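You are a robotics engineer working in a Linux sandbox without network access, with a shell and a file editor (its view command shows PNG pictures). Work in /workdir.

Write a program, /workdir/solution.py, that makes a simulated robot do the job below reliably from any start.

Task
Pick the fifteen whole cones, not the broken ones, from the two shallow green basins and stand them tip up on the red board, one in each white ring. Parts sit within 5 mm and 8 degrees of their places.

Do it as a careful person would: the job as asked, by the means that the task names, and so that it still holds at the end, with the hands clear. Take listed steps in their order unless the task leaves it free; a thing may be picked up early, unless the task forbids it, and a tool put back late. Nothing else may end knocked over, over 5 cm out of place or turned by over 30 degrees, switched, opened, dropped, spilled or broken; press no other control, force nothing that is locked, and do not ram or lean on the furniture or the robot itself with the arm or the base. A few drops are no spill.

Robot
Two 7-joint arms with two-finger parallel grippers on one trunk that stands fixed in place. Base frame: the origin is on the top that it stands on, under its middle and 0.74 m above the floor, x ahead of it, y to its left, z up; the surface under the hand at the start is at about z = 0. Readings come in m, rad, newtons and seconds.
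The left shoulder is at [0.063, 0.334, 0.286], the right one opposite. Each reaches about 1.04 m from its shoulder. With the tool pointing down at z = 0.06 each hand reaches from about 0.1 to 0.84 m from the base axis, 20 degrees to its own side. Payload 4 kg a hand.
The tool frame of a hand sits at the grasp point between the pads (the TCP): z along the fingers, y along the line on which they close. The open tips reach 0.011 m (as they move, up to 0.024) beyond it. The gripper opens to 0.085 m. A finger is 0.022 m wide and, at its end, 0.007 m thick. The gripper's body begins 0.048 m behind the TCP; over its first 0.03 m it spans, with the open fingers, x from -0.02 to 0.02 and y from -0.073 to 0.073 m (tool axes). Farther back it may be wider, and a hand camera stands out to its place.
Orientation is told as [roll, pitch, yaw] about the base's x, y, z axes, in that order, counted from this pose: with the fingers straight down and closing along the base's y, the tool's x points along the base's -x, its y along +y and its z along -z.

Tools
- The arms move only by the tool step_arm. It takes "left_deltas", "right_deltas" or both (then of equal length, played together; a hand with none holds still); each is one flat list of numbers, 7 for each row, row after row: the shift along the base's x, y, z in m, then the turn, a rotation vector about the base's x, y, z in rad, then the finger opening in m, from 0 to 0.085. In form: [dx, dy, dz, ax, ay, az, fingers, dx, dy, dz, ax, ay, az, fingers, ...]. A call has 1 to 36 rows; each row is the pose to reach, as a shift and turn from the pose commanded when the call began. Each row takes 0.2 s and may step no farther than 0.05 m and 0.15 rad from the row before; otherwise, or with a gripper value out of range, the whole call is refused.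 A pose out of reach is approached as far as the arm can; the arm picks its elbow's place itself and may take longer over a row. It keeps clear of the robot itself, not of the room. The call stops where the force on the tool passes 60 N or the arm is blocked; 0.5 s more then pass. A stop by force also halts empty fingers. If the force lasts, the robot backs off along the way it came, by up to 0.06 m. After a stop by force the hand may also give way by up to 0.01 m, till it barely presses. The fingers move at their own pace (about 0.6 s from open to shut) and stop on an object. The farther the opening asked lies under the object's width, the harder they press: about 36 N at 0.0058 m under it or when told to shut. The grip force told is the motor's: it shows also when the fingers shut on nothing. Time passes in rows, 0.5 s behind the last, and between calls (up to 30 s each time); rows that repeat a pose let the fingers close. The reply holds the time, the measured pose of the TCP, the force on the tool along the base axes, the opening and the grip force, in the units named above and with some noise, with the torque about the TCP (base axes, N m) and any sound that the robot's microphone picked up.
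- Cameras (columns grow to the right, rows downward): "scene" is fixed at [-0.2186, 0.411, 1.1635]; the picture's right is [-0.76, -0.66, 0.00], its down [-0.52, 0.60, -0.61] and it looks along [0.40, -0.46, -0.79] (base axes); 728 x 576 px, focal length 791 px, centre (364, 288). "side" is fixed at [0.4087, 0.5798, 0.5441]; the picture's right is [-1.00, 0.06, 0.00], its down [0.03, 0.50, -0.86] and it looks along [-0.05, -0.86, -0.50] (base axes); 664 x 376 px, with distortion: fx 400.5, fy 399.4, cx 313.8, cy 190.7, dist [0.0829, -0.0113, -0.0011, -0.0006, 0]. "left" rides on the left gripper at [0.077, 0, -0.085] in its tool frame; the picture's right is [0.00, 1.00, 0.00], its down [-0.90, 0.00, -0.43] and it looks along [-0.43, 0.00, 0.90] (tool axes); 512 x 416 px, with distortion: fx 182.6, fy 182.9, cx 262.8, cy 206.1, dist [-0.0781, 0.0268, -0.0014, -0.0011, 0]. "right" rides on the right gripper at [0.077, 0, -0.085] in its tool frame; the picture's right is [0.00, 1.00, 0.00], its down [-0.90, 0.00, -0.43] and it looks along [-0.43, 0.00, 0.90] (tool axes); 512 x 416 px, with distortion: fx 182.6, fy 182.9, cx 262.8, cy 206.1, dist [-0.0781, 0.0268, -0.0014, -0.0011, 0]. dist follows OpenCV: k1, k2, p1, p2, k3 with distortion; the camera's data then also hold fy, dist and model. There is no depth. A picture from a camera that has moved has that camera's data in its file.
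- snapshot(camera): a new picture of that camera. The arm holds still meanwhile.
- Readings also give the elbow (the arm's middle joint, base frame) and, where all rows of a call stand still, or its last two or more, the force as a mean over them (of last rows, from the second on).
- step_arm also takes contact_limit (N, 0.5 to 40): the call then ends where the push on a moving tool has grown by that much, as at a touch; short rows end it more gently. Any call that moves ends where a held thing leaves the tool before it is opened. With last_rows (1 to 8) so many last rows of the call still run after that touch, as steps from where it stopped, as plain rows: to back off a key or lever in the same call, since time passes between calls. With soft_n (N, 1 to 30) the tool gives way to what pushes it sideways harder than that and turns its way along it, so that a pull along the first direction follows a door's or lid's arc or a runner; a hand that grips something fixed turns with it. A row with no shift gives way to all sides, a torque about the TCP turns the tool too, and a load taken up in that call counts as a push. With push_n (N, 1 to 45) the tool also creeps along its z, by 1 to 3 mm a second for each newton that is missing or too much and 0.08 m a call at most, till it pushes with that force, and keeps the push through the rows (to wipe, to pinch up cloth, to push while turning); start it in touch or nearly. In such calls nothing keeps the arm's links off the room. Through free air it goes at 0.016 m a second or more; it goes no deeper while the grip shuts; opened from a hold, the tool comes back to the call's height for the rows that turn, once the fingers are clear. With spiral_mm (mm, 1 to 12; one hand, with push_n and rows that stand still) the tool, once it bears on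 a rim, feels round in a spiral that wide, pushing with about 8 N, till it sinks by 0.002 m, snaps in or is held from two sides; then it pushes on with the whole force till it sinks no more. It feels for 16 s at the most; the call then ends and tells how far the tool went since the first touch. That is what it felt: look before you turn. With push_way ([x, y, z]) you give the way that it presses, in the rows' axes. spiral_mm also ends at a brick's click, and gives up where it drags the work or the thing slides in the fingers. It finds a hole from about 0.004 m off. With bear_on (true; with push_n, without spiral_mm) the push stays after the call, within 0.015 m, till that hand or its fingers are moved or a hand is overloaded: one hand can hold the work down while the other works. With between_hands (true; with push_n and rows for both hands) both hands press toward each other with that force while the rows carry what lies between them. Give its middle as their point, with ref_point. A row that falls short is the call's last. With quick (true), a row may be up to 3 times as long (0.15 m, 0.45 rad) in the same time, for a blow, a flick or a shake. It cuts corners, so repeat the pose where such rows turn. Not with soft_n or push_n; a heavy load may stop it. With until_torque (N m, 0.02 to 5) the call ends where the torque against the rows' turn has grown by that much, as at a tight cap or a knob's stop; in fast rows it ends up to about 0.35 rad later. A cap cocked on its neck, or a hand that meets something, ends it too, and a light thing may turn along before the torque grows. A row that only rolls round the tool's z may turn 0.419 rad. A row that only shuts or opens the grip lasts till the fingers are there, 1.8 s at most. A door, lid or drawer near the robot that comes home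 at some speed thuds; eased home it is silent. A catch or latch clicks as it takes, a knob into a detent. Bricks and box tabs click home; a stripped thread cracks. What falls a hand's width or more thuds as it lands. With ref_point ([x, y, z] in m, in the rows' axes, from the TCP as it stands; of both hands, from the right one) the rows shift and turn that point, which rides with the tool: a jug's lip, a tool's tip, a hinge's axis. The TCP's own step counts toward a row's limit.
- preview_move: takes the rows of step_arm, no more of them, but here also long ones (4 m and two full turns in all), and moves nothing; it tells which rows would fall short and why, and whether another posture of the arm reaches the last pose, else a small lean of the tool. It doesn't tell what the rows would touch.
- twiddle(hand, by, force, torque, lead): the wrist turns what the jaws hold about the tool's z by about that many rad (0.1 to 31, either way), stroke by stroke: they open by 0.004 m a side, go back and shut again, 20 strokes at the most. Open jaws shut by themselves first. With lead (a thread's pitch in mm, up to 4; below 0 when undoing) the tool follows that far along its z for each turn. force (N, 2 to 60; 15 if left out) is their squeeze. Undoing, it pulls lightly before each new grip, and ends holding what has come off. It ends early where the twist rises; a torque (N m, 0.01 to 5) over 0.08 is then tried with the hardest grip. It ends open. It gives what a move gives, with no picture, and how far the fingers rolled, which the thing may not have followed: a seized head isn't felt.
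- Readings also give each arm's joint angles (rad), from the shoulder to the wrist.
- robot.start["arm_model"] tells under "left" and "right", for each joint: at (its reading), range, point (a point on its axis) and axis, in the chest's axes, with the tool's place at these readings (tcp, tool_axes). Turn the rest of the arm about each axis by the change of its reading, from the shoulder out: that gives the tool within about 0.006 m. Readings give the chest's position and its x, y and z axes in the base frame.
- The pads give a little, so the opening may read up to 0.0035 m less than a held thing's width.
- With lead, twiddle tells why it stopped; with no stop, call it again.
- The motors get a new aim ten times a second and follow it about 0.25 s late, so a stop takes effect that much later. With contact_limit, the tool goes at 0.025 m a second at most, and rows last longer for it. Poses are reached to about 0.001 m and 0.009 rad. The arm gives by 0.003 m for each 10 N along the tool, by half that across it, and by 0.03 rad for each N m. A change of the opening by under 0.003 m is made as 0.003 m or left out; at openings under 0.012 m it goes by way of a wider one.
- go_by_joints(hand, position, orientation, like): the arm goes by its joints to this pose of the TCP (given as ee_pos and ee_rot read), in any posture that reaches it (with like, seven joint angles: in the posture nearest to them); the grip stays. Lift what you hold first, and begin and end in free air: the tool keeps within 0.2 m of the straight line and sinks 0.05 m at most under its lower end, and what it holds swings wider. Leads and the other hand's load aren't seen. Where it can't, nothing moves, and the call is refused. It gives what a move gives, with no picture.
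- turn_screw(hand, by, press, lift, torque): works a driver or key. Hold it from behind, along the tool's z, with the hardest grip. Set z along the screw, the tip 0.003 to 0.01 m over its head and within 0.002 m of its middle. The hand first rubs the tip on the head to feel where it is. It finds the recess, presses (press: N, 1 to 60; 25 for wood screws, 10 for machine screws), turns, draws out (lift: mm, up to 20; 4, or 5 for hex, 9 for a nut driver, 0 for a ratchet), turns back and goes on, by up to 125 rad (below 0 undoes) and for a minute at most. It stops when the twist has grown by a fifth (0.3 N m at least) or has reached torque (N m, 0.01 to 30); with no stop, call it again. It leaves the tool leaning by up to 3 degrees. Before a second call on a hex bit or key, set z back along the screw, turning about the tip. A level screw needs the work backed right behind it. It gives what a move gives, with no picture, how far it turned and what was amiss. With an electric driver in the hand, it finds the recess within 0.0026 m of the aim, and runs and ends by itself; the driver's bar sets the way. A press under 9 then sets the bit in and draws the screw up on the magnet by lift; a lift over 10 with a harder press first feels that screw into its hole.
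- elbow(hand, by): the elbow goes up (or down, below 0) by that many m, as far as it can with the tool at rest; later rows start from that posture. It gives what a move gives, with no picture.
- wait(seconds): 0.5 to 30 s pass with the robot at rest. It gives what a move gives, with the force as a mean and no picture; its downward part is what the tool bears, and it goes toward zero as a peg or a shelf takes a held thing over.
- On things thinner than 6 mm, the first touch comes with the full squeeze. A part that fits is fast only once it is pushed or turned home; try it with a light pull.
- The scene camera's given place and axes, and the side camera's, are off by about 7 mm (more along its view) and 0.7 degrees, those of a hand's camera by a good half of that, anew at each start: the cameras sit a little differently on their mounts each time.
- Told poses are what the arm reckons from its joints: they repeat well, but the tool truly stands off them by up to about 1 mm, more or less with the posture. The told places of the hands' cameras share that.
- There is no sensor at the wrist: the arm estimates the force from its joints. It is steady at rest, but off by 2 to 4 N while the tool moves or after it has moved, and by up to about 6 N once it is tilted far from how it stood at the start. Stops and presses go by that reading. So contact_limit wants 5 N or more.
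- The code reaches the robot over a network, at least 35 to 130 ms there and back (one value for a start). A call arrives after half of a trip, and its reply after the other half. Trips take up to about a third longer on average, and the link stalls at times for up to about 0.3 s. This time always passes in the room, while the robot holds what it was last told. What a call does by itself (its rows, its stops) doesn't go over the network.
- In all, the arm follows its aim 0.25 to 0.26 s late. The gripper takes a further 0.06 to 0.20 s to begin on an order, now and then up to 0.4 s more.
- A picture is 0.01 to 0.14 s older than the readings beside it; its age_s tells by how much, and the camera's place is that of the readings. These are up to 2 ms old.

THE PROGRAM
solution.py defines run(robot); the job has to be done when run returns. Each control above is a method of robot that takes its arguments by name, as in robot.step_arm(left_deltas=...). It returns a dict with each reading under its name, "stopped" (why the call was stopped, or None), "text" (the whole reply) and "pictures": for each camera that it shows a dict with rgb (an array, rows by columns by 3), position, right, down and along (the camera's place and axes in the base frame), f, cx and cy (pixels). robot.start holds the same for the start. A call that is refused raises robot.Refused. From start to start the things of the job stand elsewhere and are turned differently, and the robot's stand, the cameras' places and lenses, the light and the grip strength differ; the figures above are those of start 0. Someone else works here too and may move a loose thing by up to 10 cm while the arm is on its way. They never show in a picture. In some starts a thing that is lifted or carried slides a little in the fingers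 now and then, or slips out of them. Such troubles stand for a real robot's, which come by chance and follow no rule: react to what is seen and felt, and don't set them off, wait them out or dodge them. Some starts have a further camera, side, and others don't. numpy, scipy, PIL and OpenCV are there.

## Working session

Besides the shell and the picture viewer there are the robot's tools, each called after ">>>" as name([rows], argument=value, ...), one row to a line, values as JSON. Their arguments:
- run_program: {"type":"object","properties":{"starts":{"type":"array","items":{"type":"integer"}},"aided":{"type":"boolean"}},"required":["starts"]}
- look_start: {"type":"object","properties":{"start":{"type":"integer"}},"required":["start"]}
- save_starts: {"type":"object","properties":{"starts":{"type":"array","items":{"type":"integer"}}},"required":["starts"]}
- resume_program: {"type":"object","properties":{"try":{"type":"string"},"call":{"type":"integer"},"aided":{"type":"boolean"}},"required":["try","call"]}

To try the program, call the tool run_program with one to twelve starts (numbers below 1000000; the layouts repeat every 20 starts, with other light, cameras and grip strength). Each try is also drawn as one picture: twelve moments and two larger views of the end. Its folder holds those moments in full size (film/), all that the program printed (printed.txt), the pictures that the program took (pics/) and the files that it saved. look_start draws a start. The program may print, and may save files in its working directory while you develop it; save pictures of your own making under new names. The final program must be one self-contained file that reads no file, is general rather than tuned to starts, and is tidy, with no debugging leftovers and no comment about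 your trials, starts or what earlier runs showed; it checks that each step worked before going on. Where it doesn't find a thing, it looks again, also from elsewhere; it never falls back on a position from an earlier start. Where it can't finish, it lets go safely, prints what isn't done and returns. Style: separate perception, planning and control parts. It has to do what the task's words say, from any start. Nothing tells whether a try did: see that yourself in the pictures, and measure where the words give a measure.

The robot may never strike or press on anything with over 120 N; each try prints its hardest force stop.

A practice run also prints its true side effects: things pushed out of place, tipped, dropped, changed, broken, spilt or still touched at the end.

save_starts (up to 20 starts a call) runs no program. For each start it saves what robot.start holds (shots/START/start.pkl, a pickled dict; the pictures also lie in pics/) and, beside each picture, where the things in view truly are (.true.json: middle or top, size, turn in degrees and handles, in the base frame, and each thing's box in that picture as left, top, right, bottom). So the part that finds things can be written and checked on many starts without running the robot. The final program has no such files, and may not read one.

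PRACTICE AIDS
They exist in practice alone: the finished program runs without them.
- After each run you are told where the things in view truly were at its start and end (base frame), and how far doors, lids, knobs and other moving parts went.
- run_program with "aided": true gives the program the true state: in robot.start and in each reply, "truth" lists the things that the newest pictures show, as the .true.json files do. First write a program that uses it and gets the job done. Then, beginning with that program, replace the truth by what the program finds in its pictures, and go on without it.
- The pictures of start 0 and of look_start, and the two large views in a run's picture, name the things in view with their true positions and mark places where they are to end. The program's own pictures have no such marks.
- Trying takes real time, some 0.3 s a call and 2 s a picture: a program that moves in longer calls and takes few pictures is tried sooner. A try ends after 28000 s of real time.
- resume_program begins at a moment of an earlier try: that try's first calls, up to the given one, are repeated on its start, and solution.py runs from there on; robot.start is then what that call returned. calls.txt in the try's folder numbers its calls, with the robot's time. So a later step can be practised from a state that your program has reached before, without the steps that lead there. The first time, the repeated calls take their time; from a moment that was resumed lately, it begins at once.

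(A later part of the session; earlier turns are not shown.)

```bash
cd /workdir; cat dev/parts/2_kin.py dev/parts/3_plan.py
```

```text
# =============================================================================================
# Planning: the arm, the room it moves in, and the choice of grips and paths
# =============================================================================================

JOINT_MARGIN = np.array([0.15, 0.15, 0.15, 0.04, 0.15, 0.06, 0.15])
LEAST_BEND = 0.3
LINK_RADIUS = 0.055
FLOOR_GAP = 0.002  # between the fingertips and the floor under a lying cone
HOVER = 0.11  # height of the TCP at which the hand and a held cone clear all the job's things


class Arm:
    """Kinematics of one arm. All methods take any number of leading dimensions."""

    def __init__(self, name, start):
        model = start["arm_model"][name]
        chest = np.array(start["chest axes"])
        self.name = name
        self.at = np.array(model["at"])
        self.points = np.array(model["point"] + [model["tcp"]]) @ chest + start["chest position"]
        self.axes = np.array(model["axis"]) @ chest
        self.axes /= norm(self.axes)[:, None]
        self.tool = (np.array(model["tool_axes"]) @ chest).T
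        self.cross = -np.cross(self.axes[:, None], np.eye(3))
        self.low, self.high = np.array(model["range"]).T + [JOINT_MARGIN, -JOINT_MARGIN]
        self.low[[3, 5]] = LEAST_BEND
        points, axes, self.tool_upright = self.frames(np.zeros(7))
        self.signs = np.sign(axes[np.arange(7), [2, 1, 2, 1, 2, 1, 2]])
        self.shoulder = with_height(points[0, :2], points[1, 2])
        self.upper, self.fore, self.hand = np.diff(points[[1, 3, 5, 7], 2])

    def frames(self, q):
        """The joints' points followed by the TCP, the joints' axes, and the tool's axes."""
        change = (q - self.at)[..., None, None]
        spins = np.eye(3) + np.sin(change) * self.cross + (1 - np.cos(change)) * (self.cross @ self.cross)
        whole = np.broadcast_to(np.eye(3), q.shape[:-1] + (3, 3))
        points, axes = [np.broadcast_to(self.points[0], q.shape[:-1] + (3,))], []
        for i in range(7):
            axes.append(whole @ self.axes[i])
            whole = whole @ spins[..., i, :, :]
            points.append(points[-1] + whole @ (self.points[i + 1] - self.points[i]))
        return np.stack(points, axis=-2), np.stack(axes, axis=-2), whole @ self.tool

    def pose(self, q):
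        points, _, tool = self.frames(q)
        return tool_pose(points[..., 7, :], tool)

    def allows(self, q):
        return ((q > self.low) & (q < self.high)).all(axis=-1)

    def strain(self, q):
        """0 while all joints are well inside their ranges, rising toward the ends."""
        room = np.minimum(q - self.low, self.high - q)
        return (np.clip(1 - room / 0.35, 0, None) ** 2).sum(axis=-1)

    def posture(self, pose, swivel):
        """Joint angles for a pose with the elbow swung from its highest place, and if they exist."""
        tool = tool_axes(pose)
        line = pose[..., :3] - self.hand * tool[..., 2] - self.shoulder
        reach = norm(line)[..., None]
        line = line / reach
        ahead = (self.upper ** 2 - self.fore ** 2 + reach ** 2) / (2 * reach)
        aside = np.sqrt(np.clip(self.upper ** 2 - ahead ** 2, 0, None))
        top = UP - line[..., 2:] * line
        top /= norm(top)[..., None] + 1e-9
        swivel = np.asarray(swivel)[..., None]
        upper = ahead * line + aside * (np.cos(swivel) * top + np.sin(swivel) * np.cross(line, top))
        fore = reach * line - upper

        def aim(frame, vector):
            x, y, z = np.moveaxis((vector[..., None, :] @ frame)[..., 0, :], -1, 0)
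            about, bend = np.arctan2(y, x), np.arctan2(np.hypot(x, y), z)
            return about, bend, frame @ turn(2, about) @ turn(1, bend)

        q1, q2, frame = aim(np.eye(3), upper)
        q3, q4, frame = aim(frame, fore)
        back = np.abs(q3) > np.pi / 2
        q1, q2, q3 = wrap(q1 + np.pi * back), np.where(back, -q2, q2), wrap(q3 + np.pi * back)
        q5, q6, frame = aim(frame, tool[..., 2])
        rest = np.swapaxes(frame, -1, -2) @ tool @ self.tool_upright.T
        q7 = np.arctan2(rest[..., 1, 0], rest[..., 0, 0])
        q = np.stack([q1, q2, q3, q4, q5, q6, q7], axis=-1) * self.signs
        return q, self.allows(q) & (aside[..., 0] > 0)

    def balls(self, q):
        """Centres of balls of LINK_RADIUS that cover the arm from the upper arm to the fingers, and the camera."""
        points, _, tool = self.frames(q)
        shoulder, elbow, wrist, tcp = (points[..., i, :] for i in (1, 3, 5, 7))
        links = [(shoulder, elbow, (0.3, 0.5, 0.7, 0.85)), (elbow, wrist, (0, 0.25, 0.5, 0.75)),
                 (wrist, tcp, (0, 0.2, 0.4, 0.65, 0.85))]
        camera = tcp + tool @ [0.055, 0, -0.12]
        return np.stack([a + s * (b - a) for a, b, shares in links for s in shares] + [camera], axis=-2)


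class Room:
    """A height map of all that the hand may not touch, each thing widened by a margin."""
    ORIGIN = np.array([-0.5, -1.2])
    CELL = 0.001

    def __init__(self, world, margin, without=None):
        x, y = (start + np.arange(count) * self.CELL for start, count in zip(self.ORIGIN, (1400, 2200)))
        behind = np.float32(x[:, None] + 2 * margin + 0.002) - np.float32(world.foot(y))
        self.map = np.clip(behind * LEAFLET_SLOPE, 0, LEAFLET_HEIGHT + margin)
        self.map[behind > LEAFLET_DEPTH] = 9
        self.map[:, :self.cells(np.array([0, world.wall + margin]))[1]] = 9
        self.add(np.zeros(2), 0.14, lambda xy: np.select([norm(xy) < 0.07, norm(xy) < 0.095], [9, 0.125]))
        if world.board:
            others = self.map[self.cells(np.array([0.12, 0]))[0]:, self.cells(np.array([0, world.span[1]]))[1]:]
            np.maximum(others, 0.075, out=others)
            self.add(world.board.centre, 0.15, lambda xy: BOARD_TOP * world.board.covers(xy + world.board.centre, margin))
        for basin in world.basins:
            self.add(basin, 0.15, lambda xy: np.interp(norm(xy) + margin, *BASIN_PROFILE) * (norm(xy) < BASIN_RADIUS + margin))
        for cone in world.cones:
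            if cone is not without:
                self.add(cone.spot, 0.06, lambda xy: cone.top(xy + cone.spot, margin))

    def cells(self, xy):
        return np.clip((xy - self.ORIGIN) / self.CELL + 0.5, 0, np.array(self.map.shape) - 1).astype(np.int32)

    def add(self, centre, reach, height):
        low, high = self.cells(centre - reach), self.cells(centre + reach)
        window = self.map[low[0]:high[0], low[1]:high[1]]
        window[:] = np.maximum(window, height(self.ORIGIN + grid(low, high, 1) * self.CELL - centre))

    def gap(self, points):
        """The least height above the map among each set of points."""
        cells = self.cells(points[..., :2])
        return (points[..., 2] - self.map[cells[..., 0], cells[..., 1]]).min(axis=-1)


@lru_cache
def hand_points(opening):
    """Points on the fingers and on the rest of the hand, in the tool's axes."""
    def surface(boxes, step):
        points = []
        for box in boxes:
            lines = [np.linspace(a, b, int(np.ceil((b - a) / step)) + 1) for a, b in box]
            block = np.stack(np.meshgrid(*lines, indexing="ij"), -1).reshape(-1, 3)
            points.append(block[np.isclose(block[..., None], box).any(axis=(1, 2))])
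        return np.vstack(points + [part * [1, -1, 1] for part in points])

    pad, h = (-PAD_HALF, PAD_HALF), opening / 2
    fingers = [(pad, (h, h + FINGER_TIP), (0.017, PAD_END)),
               (pad, (h, h + 0.0135), (-0.014, 0.017)),
               ((-0.015, 0.015), (h, h + 0.034), (-0.035, -0.014))]
    body = [((-0.02, 0.02), (0, h + 0.045), (-0.05, -0.035)),
            ((-0.02, 0.02), (0, 0.069), (-0.085, -0.05)),
            ((-0.02, 0.02), (0, 0.045), (-0.1, -0.085)),
            ((-0.038, 0.038), (0, 0.038), (-0.14, -0.1)),
            ((-0.047, 0.047), (0, 0.047), (-0.2, -0.14)),
            ((-0.055, -0.031), (0, 0.019), (-0.122, -0.084)),
            ((0.035, 0.088), (0, 0.019), (-0.116, -0.0835)),
            ((0.088, 0.098), (0, 0.019), (-0.116, -0.092)),
            ((0.035, 0.08), (0, 0.046), (-0.17, -0.134))]
    return surface(fingers, 0.005), surface(body, 0.014)


def placed(points, poses):
    return poses[..., None, :3] + points @ np.swapaxes(tool_axes(poses), -1, -2)


class Clearance:
    """Judges how well the hand keeps clear of everything but one cone."""

    def __init__(self, world, without=None):
        self.wide, self.easy, self.tight = (Room(world, margin, without) for margin in (0.008, 0.004, 0.0015))

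    def cost(self, poses, opening):
        """0 with ample room, more with little room, and infinite where the hand would touch."""
        fingers, body = hand_points(opening)
        cost = np.full(len(poses), np.inf)
        free = np.flatnonzero(self.wide.gap(placed(body, poses)) > 0.004)
        points = placed(fingers, poses[free])
        lower = np.where(fingers[:, 2] > 0.01, 0.0005, 0.003)[:, None] * UP
        cost[free] = np.select([self.easy.gap(points - lower) > 0, self.tight.gap(points - lower / 2) > 0], [0, 1.5], np.inf)
        return cost

    def grip_costs(self, grips):
        return np.concatenate([self.cost(grip.pose[None], grip.opening) for grip in grips])


@dataclass(eq=False)
class Grip:
    """A way to hold a cone. `upright` tells whether the cone is put down standing."""
    cone: Cone
    pose: np.ndarray
    opening: float
    width: float
    upright: bool
    cost: float

    def pose_for(self, cone):
        """Where the tool is when the cone in this grip has that other place, or places."""
        motion = cone.axes @ self.cone.axes.T
        return tool_pose(cone.base + motion @ (self.pose[:3] - self.cone.base), motion @ tool_axes(self.pose))


def grip_on(cone, axes, along, offset, opening, gap, upright, cost):
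    """The grip that has the point `along` the cone's axis at `offset` (tool x and y), and the tips
    `gap` above the floor. None if the pads wouldn't reach well round the cone."""
    anchor = cone.base + along * cone.axes[:, 0]
    position = anchor - axes[:, :2] @ offset
    lowest = position[2] + axes[2, 2] * PAD_END - np.abs(axes[2, :2]) @ [PAD_HALF, opening / 2 + FINGER_TIP]
    position = position + axes[:, 2] * (cone.floor + gap - lowest) / axes[2, 2]
    if (anchor - position) @ axes[:, 2] > PAD_END - 0.0022:
        return None
    steps = np.arange(0, CONE_LENGTH, 0.0005)
    axis = (cone.base + steps[:, None] * cone.axes[:, 0] - position) @ axes
    thickest = steps[(np.abs(axis[:, 0]) < PAD_HALF) & (axis[:, 2] < PAD_END)][0]
    return Grip(cone, tool_pose(position, axes), opening, 2 * cone_radius(thickest), upright, cost)


def raising_grips(cone):
    """Grips on a lying cone that lean far over its tip and leave its base free to be stood on.
    The slant is the angle between the fingers and the cone's axis."""
    for (slant, cost), opening in product(((41 * DEG, 0), (46 * DEG, 0.3), (37 * DEG, 0.3)), (0.032, 0.026)):
        corner = 0.0015 + 2 * PAD_HALF * np.sin(slant)
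        along = corner + (cone_radius(corner) - FLOOR_GAP) / np.tan(slant)
        axes = turn(2, cone.yaw + np.pi) @ turn(1, slant - np.pi / 2 - TAPER) @ FINGERS_DOWN
        yield grip_on(cone, axes, along, [-PAD_HALF, 0], opening, FLOOR_GAP, True, cost + 80 * (0.032 - opening))


def shifting_grips(cone, along=0.002):
    """Steep grips on the thick end of a lying cone, to lay it down elsewhere."""
    widest = round(2 * cone_radius(max(along - 0.012, 0)) + 0.013, 3)
    for lean, roll, flip, (less, aside) in product((0, 15, -15, 28, -28), (0, 6, -6, 11, -11), (0, np.pi),
                                                   ((0, 0), (0.006, 0), (0.004, 0.002), (0.004, -0.002))):
        axes = cone.axes @ turn(0, roll * DEG) @ turn(1, lean * DEG - TAPER) @ turn(2, flip) @ FINGERS_DOWN
        offset = np.cos(flip) * np.array([0.004 if lean > 0 else -0.004, aside])
        cost = abs(lean) / 60 + abs(roll) / 12 + 80 * less + 200 * abs(aside) + 60 * abs(along - 0.002)
        yield grip_on(cone, axes, along, offset, widest - less, FLOOR_GAP, False, cost)


def crowded_grips(cone):
    """The same grips farther along a cone whose thick end has too little room round it."""
    for along in (-0.003, 0.009, 0.016, 0.023, 0.03):
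        yield from shifting_grips(cone, along)


def steep_grips(cone, lean, aside):
    """Grips from above on a standing cone, from all sides. Set aside, they clear what the cone stands against."""
    opening = 0.025 if cone.floor == BOARD_TOP or aside else 0.032
    gap = 0.008 - abs(lean) * 1e-4
    along = gap + 0.004 + (PAD_HALF + abs(aside)) * np.sin(abs(lean) * DEG)
    for heading in np.arange(24) * 15:
        axes = turn(2, heading * DEG) @ turn(1, lean * DEG) @ FINGERS_DOWN
        yield grip_on(cone, axes, along, [aside, 0], opening, gap, True, 0.0)


STEEP_FAMILIES = [partial(steep_grips, lean=lean, aside=aside) for lean, aside in (
    (0, 0), (-10, 0), (10, 0), (-20, 0), (20, 0), (0, 0.006), (0, -0.006), (-18, 0.005), (18, -0.005))]


@dataclass(eq=False)
class Stroke:
    """A way to roll a lying cone under the shut fingertips, from the pose that touches it to the end pose."""
    pose: np.ndarray
    end: np.ndarray
    cost: float


def rolling_strokes(cone, side):
    """Strokes that roll the cone to its left (side 1) or right (-1), the hand leaning that way."""
    heading = cone.yaw + side * np.pi / 2
    ahead = with_height(direction(heading), 0.0)
    for (lean, flip), length, along in product(((0, 0), (0, np.pi), (12, 0), (24, 0), (33, 0)),
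                                               (0.012, 0.008, 0.005), (0.002, 0.006, -0.002, 0.014, 0.022)):
        axes = turn(2, heading) @ turn(1, lean * DEG) @ turn(2, flip) @ FINGERS_DOWN
        face = ahead * np.cos(lean * DEG) - UP * np.sin(lean * DEG)
        radius = cone_radius(max(along - FINGER_TIP, 0))
        touched = with_height(cone.spot + along * direction(cone.yaw), cone.floor + radius) - radius * axes[:, 2]
        position = touched - PAD_END * axes[:, 2] - (length + 0.003 - PAD_HALF) * face
        poses = tool_pose(position, axes), tool_pose(position + length * (ahead + face), axes)
        yield Stroke(*poses, lean / 15 + 200 * (0.012 - length) + 100 * abs(along - 0.002))


def release_opening(grip):
    return round(grip.width + (0.005 if grip.cone.standing else 0.011), 3)


def hovering(pose):
    return at_height(pose, np.maximum(pose[..., 2], HOVER))


class Planner:
    """Chooses grips, places and routes for one arm. A route is a list of stops, each a pose with its
    joint angles, between which the joints move evenly. It ends hovering over the pose that it is for."""
    SWIVELS = np.array([0, 0.35, -0.35, 0.7, -0.7])
    DETOURS = np.array([(0, lift, 0, fold, 0, -lift - fold, 0) for lift, fold in (
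        (0, 0), (-0.08, 0.03), (-0.2, 0.1), (-0.25, 0.4), (0.05, -0.35), (-0.45, 0.3), (-0.55, 0.7), (-0.2, -0.3))])
    BALL_SKIN = LINK_RADIUS * np.array([(0, 0, -1), (1, 0, -0.5), (-1, 0, -0.5), (0, 1, -0.5), (0, -1, -0.5)])
    UNDER_LOAD = np.array([(x, y, -0.03) for x, y in product((-0.02, 0, 0.02), repeat=2)])

    def __init__(self, arm, q, world, other_balls, failures=()):
        self.arm, self.q, self.world = arm, q, world
        self.other_balls, self.failures = other_balls, failures
        self.room = Room(world, 0.012)

    def after(self, routes):
        """The planner for what follows once the arm has gone one of these routes."""
        onward = copy(self)
        onward.q = routes[0][-1][1]
        return onward

    # --- postures and routes ---

    def arm_blocked(self, q):
        """Whether the arm comes too near the room, the other arm or its own column."""
        balls = self.arm.balls(q)
        to_room = self.room.gap(balls[..., 3:10, None, :] + self.BALL_SKIN).min(axis=-1)
        to_other = norm(balls[..., None, :] - self.other_balls).min(axis=(-1, -2))
        hand = balls[..., 8:, :] - self.arm.shoulder
        at_column = ((norm(hand[..., :2]) < 0.14) & (hand[..., 2] < 0.12)).any(axis=-1)
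        return (to_room < 0.01) | (to_other < 2.6 * LINK_RADIUS) | at_column

    def hand_blocked(self, poses):
        """Whether the hand or what it may hold comes too near the room for a move through the air."""
        fingers, body = hand_points(0.035)
        points = placed(np.vstack([fingers[::7], body[::2]]), poses)
        return np.minimum(self.room.gap(points), self.room.gap(poses[..., None, :3] + self.UNDER_LOAD)) < 0.016

    def postures(self, poses):
        """For each pose, the best joint angles to hover over it and their cost; infinite if there are none."""
        q, fine = self.arm.posture(np.stack([hovering(poses), poses])[:, :, None], self.SWIVELS)
        fine = fine.all(axis=0)
        fine[fine] = ~self.arm_blocked(q[:, fine]).any(axis=0)
        cost = self.arm.strain(q).max(axis=0) + self.SWIVELS ** 2 + 0.25 * np.abs(q[0] - self.q).max(axis=-1)
        cost = np.where(fine, cost, np.inf)
        return q[0, np.arange(len(poses)), cost.argmin(axis=1)], cost.min(axis=1)

    def routes_to(self, pose, q, loaded=False):
        """The free routes to this posture, direct or by one detour, best first."""
        vias = (self.q + q) / 2 + self.DETOURS
        legs = np.stack([np.linspace(self.q, vias, 16, axis=1), np.linspace(vias, q, 16, axis=1)], axis=1)
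        tracks = legs.reshape(len(vias), -1, 7)
        paths = self.arm.pose(tracks)
        hit = self.arm_blocked(tracks) | self.hand_blocked(paths)
        hit[:, :10] &= ~np.logical_and.accumulate(hit[:, :10], axis=1)
        fine = ~hit.any(axis=1) & self.arm.allows(vias)
        fine[0] &= self.runs_straight(paths[0])
        fine[1:] &= self.runs_straight(paths[1:, :16]) & self.runs_straight(paths[1:, 16:])
        cost = norm(self.DETOURS)
        if loaded:
            standing = np.reshape([cone.spot for cone in self.world.cones if cone.standing], (-1, 2))
            cost = cost + 3 * (norm(paths[..., None, :2] - standing) < 0.04).any(axis=-1).mean(axis=-1)
        return [[(paths[i, 16], vias[i])] * bool(i) + [(hovering(pose), q)] for i in ranked(np.where(fine, cost, np.inf))]

    @staticmethod
    def runs_straight(path):
        """Whether a path keeps as near to a straight line as the robot asks of a move by the joints."""
        line = np.linspace(path[..., 0, :3], path[..., -1, :3], path.shape[-2], axis=-2)
        dip = line[..., 2].min(axis=-1) - path[..., 2].min(axis=-1)
        return (norm(path[..., :3] - line).max(axis=-1) < 0.18) & (dip < 0.04)

    def choices(self, poses, costs, room_cost, loaded=False):
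        """The poses that are in reach and have room, best first: (index, routes)."""
        if not len(poses):
            return
        q, awkwardness = self.postures(poses)
        costs = costs + awkwardness
        for failed in self.failures:
            costs += 2 * ((norm(poses[:, :2] - failed[:2]) < 0.01) & (norm(wrap(poses[:, 3:] - failed[3:])) < 0.15))
        order = ranked(costs)
        for batch in np.split(order, np.arange(200, len(order), 200)) if len(order) else ():
            for index in batch[ranked(costs[batch] + room_cost(batch))][:20]:
                if routes := self.routes_to(poses[index], q[index], loaded):
                    yield index, routes

    def in_air(self, poses, costs):
        for index, routes in self.choices(poses, costs, lambda batch: np.where(self.hand_blocked(poses[batch]), np.inf, 0)):
            yield poses[index], routes

    def looks(self, target, distance, headings):
        """Poses from which the camera sees the target from above and the routes there, best first."""
        tilts = np.array([(0, 0), (0, 15), (0, -15), (15, 0), (-15, 0), (0, 27), (0, -27)]) * DEG
        poses = np.array([(0, 0, 0, heading, *tilt) for heading in headings for tilt in tilts])
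        poses[:, :3] = with_height(target, 0.0) - tool_axes(poses) @ [0.065, 0, distance - 0.085]
        return self.in_air(hovering(poses), 7 * norm(poses[:, 4:]))

    def rests(self):
        """Poses in which the hand is high up and out of the way and the routes there, best first."""
        side = np.sign(self.arm.shoulder[1])
        angles = np.array(list(product(side * np.array([45, 25, 0]) * DEG, EIGHT_WAYS)))
        xy = self.arm.shoulder[:2] + 0.26 * direction(angles[:, 0])
        poses = np.column_stack([with_height(xy, 0.4), angles[:, 1], np.zeros((len(xy), 2))])
        return self.in_air(poses, -3 * side * angles[:, 0])

    # --- grips and places ---

    def picks(self, cone, family, to_ring):
        """Grips on the cone with which it can be taken to a place, and the routes to them, best first."""
        grips = [grip for grip in family(cone) if grip]
        poses, clearance = np.array([grip.pose for grip in grips]), Clearance(self.world, cone)
        choices = self.choices(poses, np.array([grip.cost for grip in grips]),
                               lambda batch: clearance.grip_costs([grips[index] for index in batch]))
        for index, routes in islice(choices, 6):
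            if next(self.after(routes).places(grips[index], to_ring, clearance), None):
                yield grips[index], routes

    def rolls_needed(self, cone, side, clearance):
        """How many short rolls to that side give the hand room to grip the cone; infinite if none do."""
        for count in range(8):
            rolled = cone.rolled(side * count * 0.008)
            if count > 2 and clearance.wide.gap(rolled.base[None]) < 0:
                break
            grips = [grip for grip in shifting_grips(rolled) if grip]
            poses = np.array([grip.pose for grip in grips])
            costs = self.postures(poses)[1] + clearance.grip_costs(grips)
            if np.isfinite(costs).any():
                return count
        return np.inf

    def strokes(self, cone):
        """Strokes that roll a hemmed-in cone toward where it can be gripped, and the routes to them, best first."""
        clearance = Clearance(self.world, cone)
        needed = {side: self.rolls_needed(cone, side, clearance) for side in (1, -1)}
        side = min(needed, key=needed.get)
        if not 0 < needed[side] < np.inf:
            return
        strokes = list(rolling_strokes(cone, side))
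        poses, ends = (np.array([getattr(stroke, name) for stroke in strokes]) for name in ("pose", "end"))

        def room_cost(batch):
            return clearance.cost(raised(poses[batch], -0.001), 0.0) + clearance.cost(ends[batch], 0.0)

        for index, routes in self.choices(poses, np.array([stroke.cost for stroke in strokes]), room_cost):
            yield strokes[index], routes

    def roomy(self, spots, held):
        """Those of the spots that have no other cone near them."""
        others = [cone.middle[:2] for cone in self.world.cones if cone is not held]
        return spots[(norm(spots[:, None] - np.reshape(others, (-1, 2))) > 0.06).all(axis=1)]

    def table_spots(self, held):
        """Spots of the bare table near the board with room round them, and their costs."""
        world, y = self.world, self.world.board.centre[1]
        spots = self.roomy(grid((0.14, y - 0.3), (0.6, y + 0.3), 0.02).reshape(-1, 2), held)
        free = world.in_job_area(spots) & ~world.board.covers(spots, 0.04)
        free &= spots[:, 0] < world.foot(spots[:, 1]) - 0.055
        spots = spots[free & (norm(spots[:, None] - world.basins) > BASIN_RADIUS + 0.04).all(axis=1)]
        unhandy = np.clip(np.abs(norm(spots - self.arm.shoulder[:2]) - 0.45) - 0.15, 0, None)
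        return spots, 3 * norm(spots - held.spot) + 3 * norm(spots - world.board.centre) + 20 * unhandy

    def basin_spots(self, held):
        """Spots in the basins with room round them, and their costs."""
        spots = np.vstack([basin + 0.04 * direction(EIGHT_WAYS) for basin in self.world.basins])
        spots = self.roomy(spots, held)
        return spots, 3 * norm(spots - held.spot)

    def ring_spots(self, held):
        """The free rings and their costs: the far row is filled first, and a cone on the board stays near."""
        rings = self.world.board.rings
        others = np.reshape([cone.hull()[:, :2] for cone in self.world.cones if cone is not held], (-1, 2))
        rings = rings[(norm(rings[:, None] - others) > CONE_RADIUS + 0.008).all(axis=1)]
        along, back = self.world.board.along_rows(rings)
        return rings, 150 * norm(rings - held.spot) if held.floor == BOARD_TOP else 10 * along - 150 * back

    def places_among(self, spots, costs, floor, grip, clearance):
        """Places for a held cone at these spots and the routes there, best first.
        A cone is laid on the table only where it can be raised next."""
        source = grip.cone
        yaws = np.arange(24) * 15 * DEG + (self.world.board.yaw + source.yaw - grip.pose[3]) * (floor == BOARD_TOP)
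        spots, yaws, costs = np.repeat(spots, 24, axis=0), np.tile(yaws, len(spots)), np.repeat(costs, 24)
        targets = Cone(spots - 0.02 * direction(yaws) * (not grip.upright), floor, grip.upright, yaws)
        needs, to_raise = [(grip.pose_for(targets), release_opening(grip))], floor == 0 and not grip.upright
        if to_raise:
            raising = next(raising_grips(source))
            raising_poses = raising.pose_for(targets)
            raising_q, awkwardness = self.postures(raising_poses)
            needs.append((raising_poses, raising.opening))
            costs = costs + awkwardness

        def room_cost(batch):
            return sum(clearance.cost(poses[batch], opening) for poses, opening in needs)

        for index, routes in self.choices(needs[0][0], costs, room_cost, loaded=True):
            if not to_raise or self.after(routes).routes_to(raising_poses[index], raising_q[index]):
                yield replace(targets, spot=targets.spot[index], yaw=yaws[index]), routes

    def places(self, grip, to_ring, clearance):
        """Where to put a held cone down and the routes there, best first.
        A stray lying cone goes back into a basin if the table has no place for it."""
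        if to_ring:
            yield from self.places_among(*self.ring_spots(grip.cone), BOARD_TOP, grip, clearance)
            return
        yield from self.places_among(*self.table_spots(grip.cone), 0.0, grip, clearance)
        if not grip.upright and grip.cone.floor != BASIN_FLOOR:
            yield from self.places_among(*self.basin_spots(grip.cone), BASIN_FLOOR, grip, clearance)

    def way_back(self, grip):
        """The place that a held cone was taken from and the routes there, if it is still free."""
        poses, clearance = grip.pose[None], Clearance(self.world)
        for _, routes in self.choices(poses, np.zeros(1), lambda batch: clearance.cost(poses[batch], release_opening(grip))):
            yield grip.cone, routes
```

```bash
cd /workdir; cat dev/parts/4_hand.py dev/parts/5_job.py
```

```text
# =============================================================================================
# Control: one hand's moves, grips and pictures
# =============================================================================================

SQUEEZE = 0.0035  # how far the opening asked lies under the cone's width


class Hand:
    """Drives one arm and checks that each move and grip came out as asked."""

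    def __init__(self, robot, name):
        self.robot, self.name = robot, name
        self.arm = Arm(name, robot.start)
        self.reading = robot.start
        self.asked = min(self.width, 0.085)
        self.grip = None  # the grip on the cone that is held
        self.mount, self.grey, self.calibrated = None, None, False

    def read(self, key):
        return np.array(self.reading[f"{self.name}_{key}"])

    @property
    def pose(self):
        axes = Rotation.from_euler("xyz", self.read("ee_rot")).as_matrix() @ TOLD_ZERO
        return tool_pose(self.read("ee_pos"), axes)

    @property
    def q(self):
        return self.read("joint angles")

    @property
    def width(self):
        return float(self.read("grip_width"))

    def look(self):
        picture = self.robot.snapshot(camera=self.name)["pictures"][self.name]
        if self.mount is None:
            self.mount = told_mount(picture, self.pose)
        load = self.grip and (self.grip.cone.hull() - self.grip.pose[:3]) @ tool_axes(self.grip.pose)
        return View(picture, self.pose, self.width, self.mount, self.grey, load)

    def arrived(self, goal):
        if self.reading["stopped"]:
            raise Trouble(f"the {self.name} hand was stopped on its way ({self.reading['stopped']})")
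        if norm(self.pose[:3] - goal[:3]) > 0.006:
            raise Trouble(f"the {self.name} hand fell short of its way")

    def follow(self, route):
        """Follows a route by the joints as far as the robot agrees to. Returns the number of stops reached."""
        for reached, (pose, q) in enumerate(route):
            orientation = Rotation.from_matrix(tool_axes(pose) @ TOLD_ZERO.T).as_euler("xyz")
            try:
                self.reading = self.robot.go_by_joints(hand=self.name, position=pose[:3].tolist(),
                                                       orientation=orientation.tolist(), like=q.tolist())
            except self.robot.Refused:
                return reached
            self.arrived(pose)
        return len(route)

    def step(self, poses, **options):
        """Moves through poses near the present one, and tells whether the robot stopped short."""
        here = self.pose
        turns = Rotation.from_matrix(tool_axes(poses) @ tool_axes(here).T).as_rotvec()
        rows = np.column_stack([poses[:, :3] - here[:3], turns, np.full(len(poses), self.asked)])
        try:
            self.reading = self.robot.step_arm(**{f"{self.name}_deltas": rows.ravel().tolist()}, **options)
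        except self.robot.Refused as refusal:
            raise Trouble(f"the robot refused a move of the {self.name} hand ({refusal})") from refusal
        return bool(self.reading["stopped"])

    def rise(self, height=HOVER, aside=(0.0, 0.0)):
        """Goes up, and that far aside while it is still low."""
        here = self.pose
        if here[2] < height - 0.005:
            heights = np.r_[here[2] + 0.003, np.arange(here[2] + 0.012, height, 0.025), height]
            poses = at_height(here, np.minimum(heights, height))
            poses[:, :2] += np.outer(np.minimum((heights - here[2]) / 0.02, 1), aside)
            self.step(poses)
            self.arrived(poses[-1])

    def sink(self, goal, beyond=0.0):
        """Goes straight down to the goal, or a little beyond, until something is touched.
        Returns how far above the goal the tool ended."""
        for limit in (6, 8):
            above = self.pose[2] - goal[2]
            slow = np.arange(min(above - 0.001, 2 * beyond), -beyond - 1e-6, -0.001) if beyond else [0.0]
            fast = np.arange(above - 0.001, 2 * beyond, -max(0.01, above / 20))
            touched = self.step(raised(goal, np.r_[fast, slow if len(slow) else -beyond]), contact_limit=limit)
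            if not touched or self.pose[2] - goal[2] < 0.004:
                break
            if self.grip:
                self.check_hold()
        return self.pose[2] - goal[2]

    def roll(self, stroke):
        """Presses lightly on a cone with the shut fingers and draws them over it."""
        self.set_fingers(0.0)
        if self.sink(stroke.pose, beyond=0.003) > 0.005:
            raise Trouble("the hand met something on its way down to the cone")
        start = raised(self.pose, -0.0012)
        way = np.r_[stroke.end[:3] - stroke.pose[:3], 0, 0, 0]
        self.step(start + np.outer(np.r_[0, np.linspace(0, 1, 9), 1], way), contact_limit=18)
        self.rise()

    def set_fingers(self, opening):
        if opening != self.asked:
            self.asked = opening
            self.step(self.pose[None])

    def holds(self):
        squeeze = self.width - self.asked
        return squeeze > 0.002 or (squeeze > 0.0005 and self.read("finger_force") > 1.5)

    def close_on(self, grip):
        self.set_fingers(grip.width - SQUEEZE)
        if not self.holds() or self.width > grip.width + 0.004:
            width = self.width
            self.set_fingers(grip.opening)
            raise Trouble(f"the fingers closed to {width:.4f} m, not on a cone of {grip.width:.4f} m")
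        self.grip = grip

    def keep_hold(self):
        """Follows up on a cone that has slid to a thinner place, and tells whether it is still held."""
        if self.grip and self.holds() and self.width - self.asked < SQUEEZE / 2:
            self.set_fingers(max(self.asked - SQUEEZE, 0.0))
        if not self.holds():
            self.grip = None
        return bool(self.grip)

    def check_hold(self):
        if not self.keep_hold():
            raise Trouble("the cone has slipped out of the fingers")

    def release(self):
        self.set_fingers(release_opening(self.grip))
        self.grip = None

    def let_go(self):
        """Lowers a cone that is still held until it touches, and leaves it there."""
        if self.keep_hold():
            self.sink(at_height(self.pose, 0.0))
            self.release()
            self.rise()


# =============================================================================================
# The job: look, choose the next cone, move it, and check the result
# =============================================================================================

SEATED = 0.003  # a standing cone this near the middle of a ring is left alone
LOOKING_OPENING = 0.032
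MOST_MOVES = 130
MOST_SURVEYS = 40
ALL_ROUND = np.arange(12) * 30 * DEG
SIDEWAYS = np.array([70, 90, 110, -70, -90, -110]) * DEG


class Job:
    def __init__(self, robot):
        self.robot = robot
        self.hand, self.idle = Hand(robot, "left"), Hand(robot, "right")
        self.world = World(wall=min(self.idle.pose[1], self.idle.arm.shoulder[1]) - 0.16)
        self.failures = []    # tool poses at which something went wrong
        self.located = False  # whether the board and the basins are thought to be where they were last seen
        self.shuffles = 0     # cones that this hand has shifted about the table since it last got one further
        self.moves = self.surveys = 0

    # --- getting about ---

    def travel(self, plan, *arguments):
        """Goes to the best goal of a planner's method that the robot finds a way to, and returns it or None."""
        hand, idle, shunned = self.hand, self.idle, list(self.failures)
        for _ in range(4):
            planner = Planner(hand.arm, hand.q, self.world, idle.arm.balls(idle.q), shunned)
            offers = ((goal, route) for goal, routes in plan(planner, *arguments) for route in routes[:3])
            reached = None
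            for goal, route in islice(offers, 18):
                if reached := hand.follow(route):
                    break
            if reached is None:
                return None
            if reached == len(route):
                return goal
            shunned.append(route[-1][0])
            if not reached:
                hand.rise(hand.pose[2] + 0.05)
        return None

    def rest(self):
        self.hand.rise()
        if self.travel(Planner.rests) is None:
            raise Trouble(f"the {self.hand.name} hand finds no way to its rest")

    def change_hands(self):
        self.rest()
        self.hand, self.idle, self.shuffles = self.idle, self.hand, 0
        if self.hand.asked > 0.06:
            self.hand.set_fingers(LOOKING_OPENING)
        if self.located and not self.hand.calibrated:
            self.calibrate()

    # --- looking ---

    def view_of(self, target, distance, headings):
        """A picture of the target from above, or None if the hand can't get there."""
        if self.travel(Planner.looks, np.array(target), distance, headings) is None:
            return None
        return self.hand.look()

    def views_of(self, target, headings=ALL_ROUND, baseline=0.0):
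        """Two pictures of the target from different places, by whichever hand can take them, or none."""
        for last in (False, True):
            views = [self.view_of(target + shift * direction(baseline), 0.28, headings) for shift in (-0.04, 0.04)]
            if all(views):
                return views
            if not last:
                self.change_hands()
        return []

    def search(self):
        """Looks along the table from high up until the board and both basins have been seen."""
        if self.hand.name != "right":
            self.change_hands()
        world, board, basins = self.world, None, []
        middle = world.board.centre[1] if world.board else -0.2
        for shift in (0, -0.15, 0.15, -0.3, 0.3, 0.45):
            view = self.view_of((0.32, middle + shift), 0.38, np.array([0, 0.3, -0.3, np.pi]))
            if not view:
                continue
            if not board and (board := find_board(view)):
                self.hand.grey = table_grey(view, board)
            basins += [new for new in find_basins(view) if all(norm(new - old) > BASIN_RADIUS for old in basins)]
            if board and len(basins) >= 2:
                world.board, world.basins = board, sorted(basins, key=lambda basin: norm(basin - board.centre))[:2]
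                world.wall = min(world.wall, min(basin[1] for basin in world.basins) - 0.21)
                self.located = True
                return
        raise Trouble("the board and the two basins can't all be seen")

    def lose_track(self, what):
        self.located = False
        raise Trouble(f"{what} isn't where it was")

    def calibrate(self):
        """Finds how the camera sits on the hand, from pictures of the rings taken from several sides."""
        centre, views = self.world.board.centre, []
        line = centre - self.hand.arm.shoulder[:2]
        for turned, shift, distance in ((90, 0.04, 0.3), (90, -0.03, 0.26), (0, 0, 0.24), (-90, -0.03, 0.26), (-90, 0.04, 0.3)):
            heading = np.arctan2(line[1], line[0]) + turned * DEG
            view = self.view_of(centre + (shift, 0), distance, heading + np.array([0, 0.3, -0.3]))
            if view and self.hand.grey is None:
                self.hand.grey = table_grey(view, self.world.board)
            views += [view] if view else []
        result = fit_mount(views, self.hand.mount)
        if not result:
            self.lose_track("the board")
        self.world.board, self.hand.mount = result
        self.hand.calibrated = True

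    def track_board(self, views, leeway):
        board = fit_board(views, self.world.board) if views else None
        if not board or norm(board.centre - self.world.board.centre) > leeway:
            self.lose_track("the board")
        if not all(board_agrees(view, board) for view in views):
            self.lose_track("the board")
        self.world.board = board

    def survey(self):
        """Looks closely at the board and the basins, and finds all cones in and around them."""
        world = self.world
        if not self.located:
            self.search()
        if not self.hand.calibrated:
            self.calibrate()
        views = self.views_of(world.board.centre, SIDEWAYS)
        self.track_board(views, 0.015)
        world.leaflet = find_leaflet(views, world.board)
        areas = [(world.board.centre, views)]
        for index in np.argsort([norm(basin - self.hand.arm.shoulder[:2]) for basin in world.basins]):
            views = self.views_of(world.basins[index], baseline=self.surveys * 50 * DEG)
            rims = [rim for view in views for rim in find_basins(view) if norm(rim - world.basins[index]) < 0.05]
            if len(rims) < 2 or norm(rims[0] - rims[-1]) > 0.006:
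                self.lose_track("a basin")
            world.basins[index] = np.mean(rims, axis=0)
            areas.append((world.basins[index], views))
        world.cones = []
        for centre, views in areas:
            self.add_cones(views, centre)

    def add_cones(self, views, centre):
        """Adds the cones that these pictures show round the centre, leaving far basins to other pictures."""
        world = self.world

        def wanted(xy):
            elsewhere = [norm(xy - basin) < BASIN_RADIUS * (norm(basin - centre) > 0.15) for basin in world.basins]
            return world.in_job_area(xy) & (norm(xy - centre) < 0.22) & ~np.any(elsewhere, axis=0)

        silhouettes = Silhouettes(views, world)
        silhouettes.cones = list(world.cones)
        world.cones += silhouettes.discover(wanted)

    def look_closer(self, place):
        """Finds the cones at this place anew, from straight above."""
        world = self.world
        if views := self.views_of(place, baseline=self.surveys * 50 * DEG):
            world.cones = [cone for cone in world.cones
                           if norm(cone.middle[:2] - place) > 0.04 or cone.floor != world.floor_at(place)]
            self.add_cones(views, place)

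    def find_strays(self):
        """Looks closer at each cone on the bare table, as a basin may have hidden a part of it. For as long as
        whole cones are missing, looks closer at those that seem broken and then over the rest of the table."""
        world, looked_at = self.world, []
        rows = np.linspace(world.span[0] + 0.08, world.span[1] - 0.08, 5)
        elsewhere = [np.array([x, y]) for y in rows for x in (0.16, world.foot(y) - 0.09)]
        elsewhere += [place for basin in world.basins for place in basin + 0.185 * direction(EIGHT_WAYS)]

        def unseen(places):
            return [place for place in places if all(norm(place - old) > 0.03 for old in looked_at)]

        while True:
            places = unseen(cone.middle[:2] for cone in world.cones if cone.floor == 0)
            if sum(cone.whole for cone in world.cones) < CONE_COUNT:
                places = places or unseen(cone.middle[:2] for cone in world.cones if not cone.whole) or unseen(elsewhere)
            if not places:
                return
            looked_at.append(min(places, key=lambda place: norm(place - self.hand.pose[:2])))
            self.look_closer(looked_at[-1])

    def recheck(self, cone, doubted=False):
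        """Takes a picture and checks that the cone and the things round it are as they were thought to be.
        Returns the cone as this picture shows it."""
        world, view, spot = self.world, self.hand.look(), cone.middle[:2]
        if cone.floor == BOARD_TOP:
            self.track_board([view], 0.004)
        silhouettes = Silhouettes([view], world)
        found = silhouettes.confirm([other for other in world.cones if norm(other.middle[:2] - spot) < 0.11])
        seen = found[cone]
        if not seen or any(new and norm(new.middle - old.middle) > 0.007 and norm(old.middle[:2] - spot) < 0.06
                           for old, new in found.items()):
            raise Trouble("a cone isn't where it should be")
        if doubted:
            seen = silhouettes.identify(seen)
        if silhouettes.discover(lambda xy: world.in_job_area(xy) & (norm(xy - spot) < 0.05)):
            raise Trouble("a cone has turned up where there was none")
        return seen

    # --- moving cones ---

    def update(self, old, new):
        self.world.cones[:] = [cone for cone in self.world.cones if cone is not old] + ([new] if new else [])

    def pick(self, grip, to_ring):
        """From above the cone: checks it and, unless it turns out broken or seated, grips it and lifts it."""
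        hand, cone = self.hand, grip.cone
        hand.set_fingers(grip.opening)
        seen = self.recheck(cone, doubted=not cone.standing)
        if not seen.whole or (to_ring and self.world.ring_miss(seen) < SEATED):
            self.update(cone, seen)
            return
        if cone.standing:
            grip = replace(grip, cone=seen, pose=grip.pose_for(seen))
        self.moves += 1
        if hand.sink(grip.pose) > 0.002:
            raise Trouble("the hand met something on its way down to the cone")
        hand.close_on(grip)
        self.update(cone, None)
        hand.rise(aside=self.world.way_out(seen))

    def put(self, to_ring):
        """Carries the held cone to a free place, or failing that back, and lets go of it there."""
        hand, world, grip = self.hand, self.world, self.hand.grip
        hand.check_hold()
        target = self.travel(Planner.places, grip, to_ring, Clearance(world))
        if not target:
            self.failures.append(grip.pose)
            target, to_ring = self.travel(Planner.way_back, grip), False
        hand.check_hold()
        if not target:
            raise Trouble("there is no way to a place for the cone")
        if to_ring:
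            self.track_board([hand.look()], 0.004)
            target.spot = min(world.board.rings, key=lambda ring: norm(ring - target.spot))
        if hand.sink(grip.pose_for(target), beyond=0.002) > 0.012:
            raise Trouble("the hand met something on its way down with the cone")
        hand.release()
        self.update(None, target)
        hand.rise()
        if target.standing == grip.cone.standing:
            self.update(target, self.recheck(target))

    def unseated(self):
        return [cone for cone in self.world.cones if cone.whole and self.world.ring_miss(cone) > SEATED]

    def seated(self):
        return sum(cone.whole for cone in self.world.cones) - len(self.unseated())

    def fallen(self):
        """The cones that lie on the board or against it. They are cleared away before all else."""
        lying = [cone for cone in self.unseated() if not cone.standing]
        return [cone for cone in lying if cone.floor == BOARD_TOP or self.world.board.covers(cone.middle[:2], 0.005)]

    def setbacks(self, cone):
        return sum(norm(pose[:2] - cone.spot) < 0.04 for pose in self.failures)

    def options(self):
        """What could be carried next, most urgent first: a cone, a family of grips, and if it is to go to a ring."""
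        world, fallen = self.world, self.fallen()

        def crowding(cone):
            return min(norm(cone.spot - lying.spot) for lying in fallen)

        if fallen:
            on_board = [cone for cone in world.cones if cone.standing and cone.floor == BOARD_TOP]
            in_the_way = sorted((cone for cone in on_board if crowding(cone) < 0.08), key=crowding)
            groups = [(fallen, [shifting_grips, crowded_grips], False), (in_the_way, STEEP_FAMILIES, False)]
        else:
            cones = sorted(self.unseated(), key=lambda cone: norm(cone.spot - world.board.centre))
            to_shift = sorted((cone for cone in cones if cone.floor or self.shuffles < 2), key=lambda cone: cone.floor)
            lying_to_shift = [cone for cone in to_shift if not cone.standing]
            groups = [([cone for cone in cones if cone.standing], STEEP_FAMILIES, True),
                      ([cone for cone in cones if not cone.standing and cone.floor == 0], [raising_grips], False),
                      (lying_to_shift, [shifting_grips], False), (lying_to_shift, [crowded_grips], False),
                      ([cone for cone in to_shift if cone.standing], STEEP_FAMILIES, False)]
        options = [(cone, family, to_ring) for group, families, to_ring in groups
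                   for cone in group for family in families]
        return sorted(options, key=lambda option: self.setbacks(option[0]) // 2)

    def carry_one(self):
        """Brings one cone a step nearer its ring, and tells whether this hand could."""
        for cone, family, to_ring in self.options():
            if grip := self.travel(Planner.picks, cone, family, to_ring):
                onward = to_ring or grip.upright != cone.standing
                self.shuffles = 0 if onward else self.shuffles + (cone.floor == 0)
                self.failures.append(grip.pose)
                self.pick(grip, to_ring)
                if self.hand.grip:
                    self.put(to_ring)
                self.failures.pop()
                return True
        return False

    def roll_one(self):
        """Rolls one cone away from what it lies against, and tells whether this hand could."""
        lying = self.fallen() or [cone for cone in self.unseated() if not cone.standing]
        for cone in sorted(lying, key=self.setbacks):
            if stroke := self.travel(Planner.strokes, cone):
                self.failures.append(stroke.pose)
                self.hand.set_fingers(LOOKING_OPENING)
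                if self.recheck(cone, doubted=True).whole:
                    self.moves += 1
                    self.hand.roll(stroke)
                    self.hand.set_fingers(LOOKING_OPENING)
                return True
        return False

    def by_either_hand(self, attempt):
        if attempt():
            return True
        self.change_hands()
        return attempt()

    def put_down_held(self):
        if self.idle.grip:
            self.change_hands()
        if self.hand.keep_hold():
            self.moves += 1
            self.put(self.hand.grip.cone.standing and not self.fallen())

    def move_all(self):
        """Carries cones for as long as either hand can. If some are left then, rolls one of them clear."""
        while self.unseated() and self.seated() < CONE_COUNT and self.moves < MOST_MOVES:
            if not self.by_either_hand(self.carry_one):
                self.by_either_hand(self.roll_one)
                return

    def work(self):
        """Surveys and moves by turns, and tells whether a survey has shown the job done.
        Gives up when three surveys in a row have led to no move."""
        in_vain = 0
        for self.surveys in range(MOST_SURVEYS):
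            before = self.moves
            try:
                self.hand.keep_hold()
                self.hand.rise()
                self.survey()
                if self.hand.grip or self.idle.grip:
                    self.put_down_held()
                self.find_strays()
                self.move_all()
            except Trouble as trouble:
                print(f"Looking again: {trouble}.")
                continue
            in_vain = 0 if self.moves > before else in_vain + 1
            if in_vain and self.seated() >= CONE_COUNT:
                return True
            if in_vain == 3:
                break
        return False

    def finish(self, done):
        """Lets go of what is still held, clears the hand away and tells how the job stands."""
        for step in (self.put_down_held, self.hand.let_go, self.idle.let_go, self.rest):
            try:
                step()
            except Trouble as trouble:
                print(f"Finishing: {trouble}.")
        if done:
            print(f"Done: all {CONE_COUNT} whole cones stand in their rings.")
        else:
            seated = self.seated() if self.world.board else 0
            print(f"Not done: {CONE_COUNT - seated} of the {CONE_COUNT} rings lacked a well-seated cone when last seen, "
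                  "and the board has not passed its final check.")


def run(robot):
    job = Job(robot)
    job.finish(done=job.work())
```

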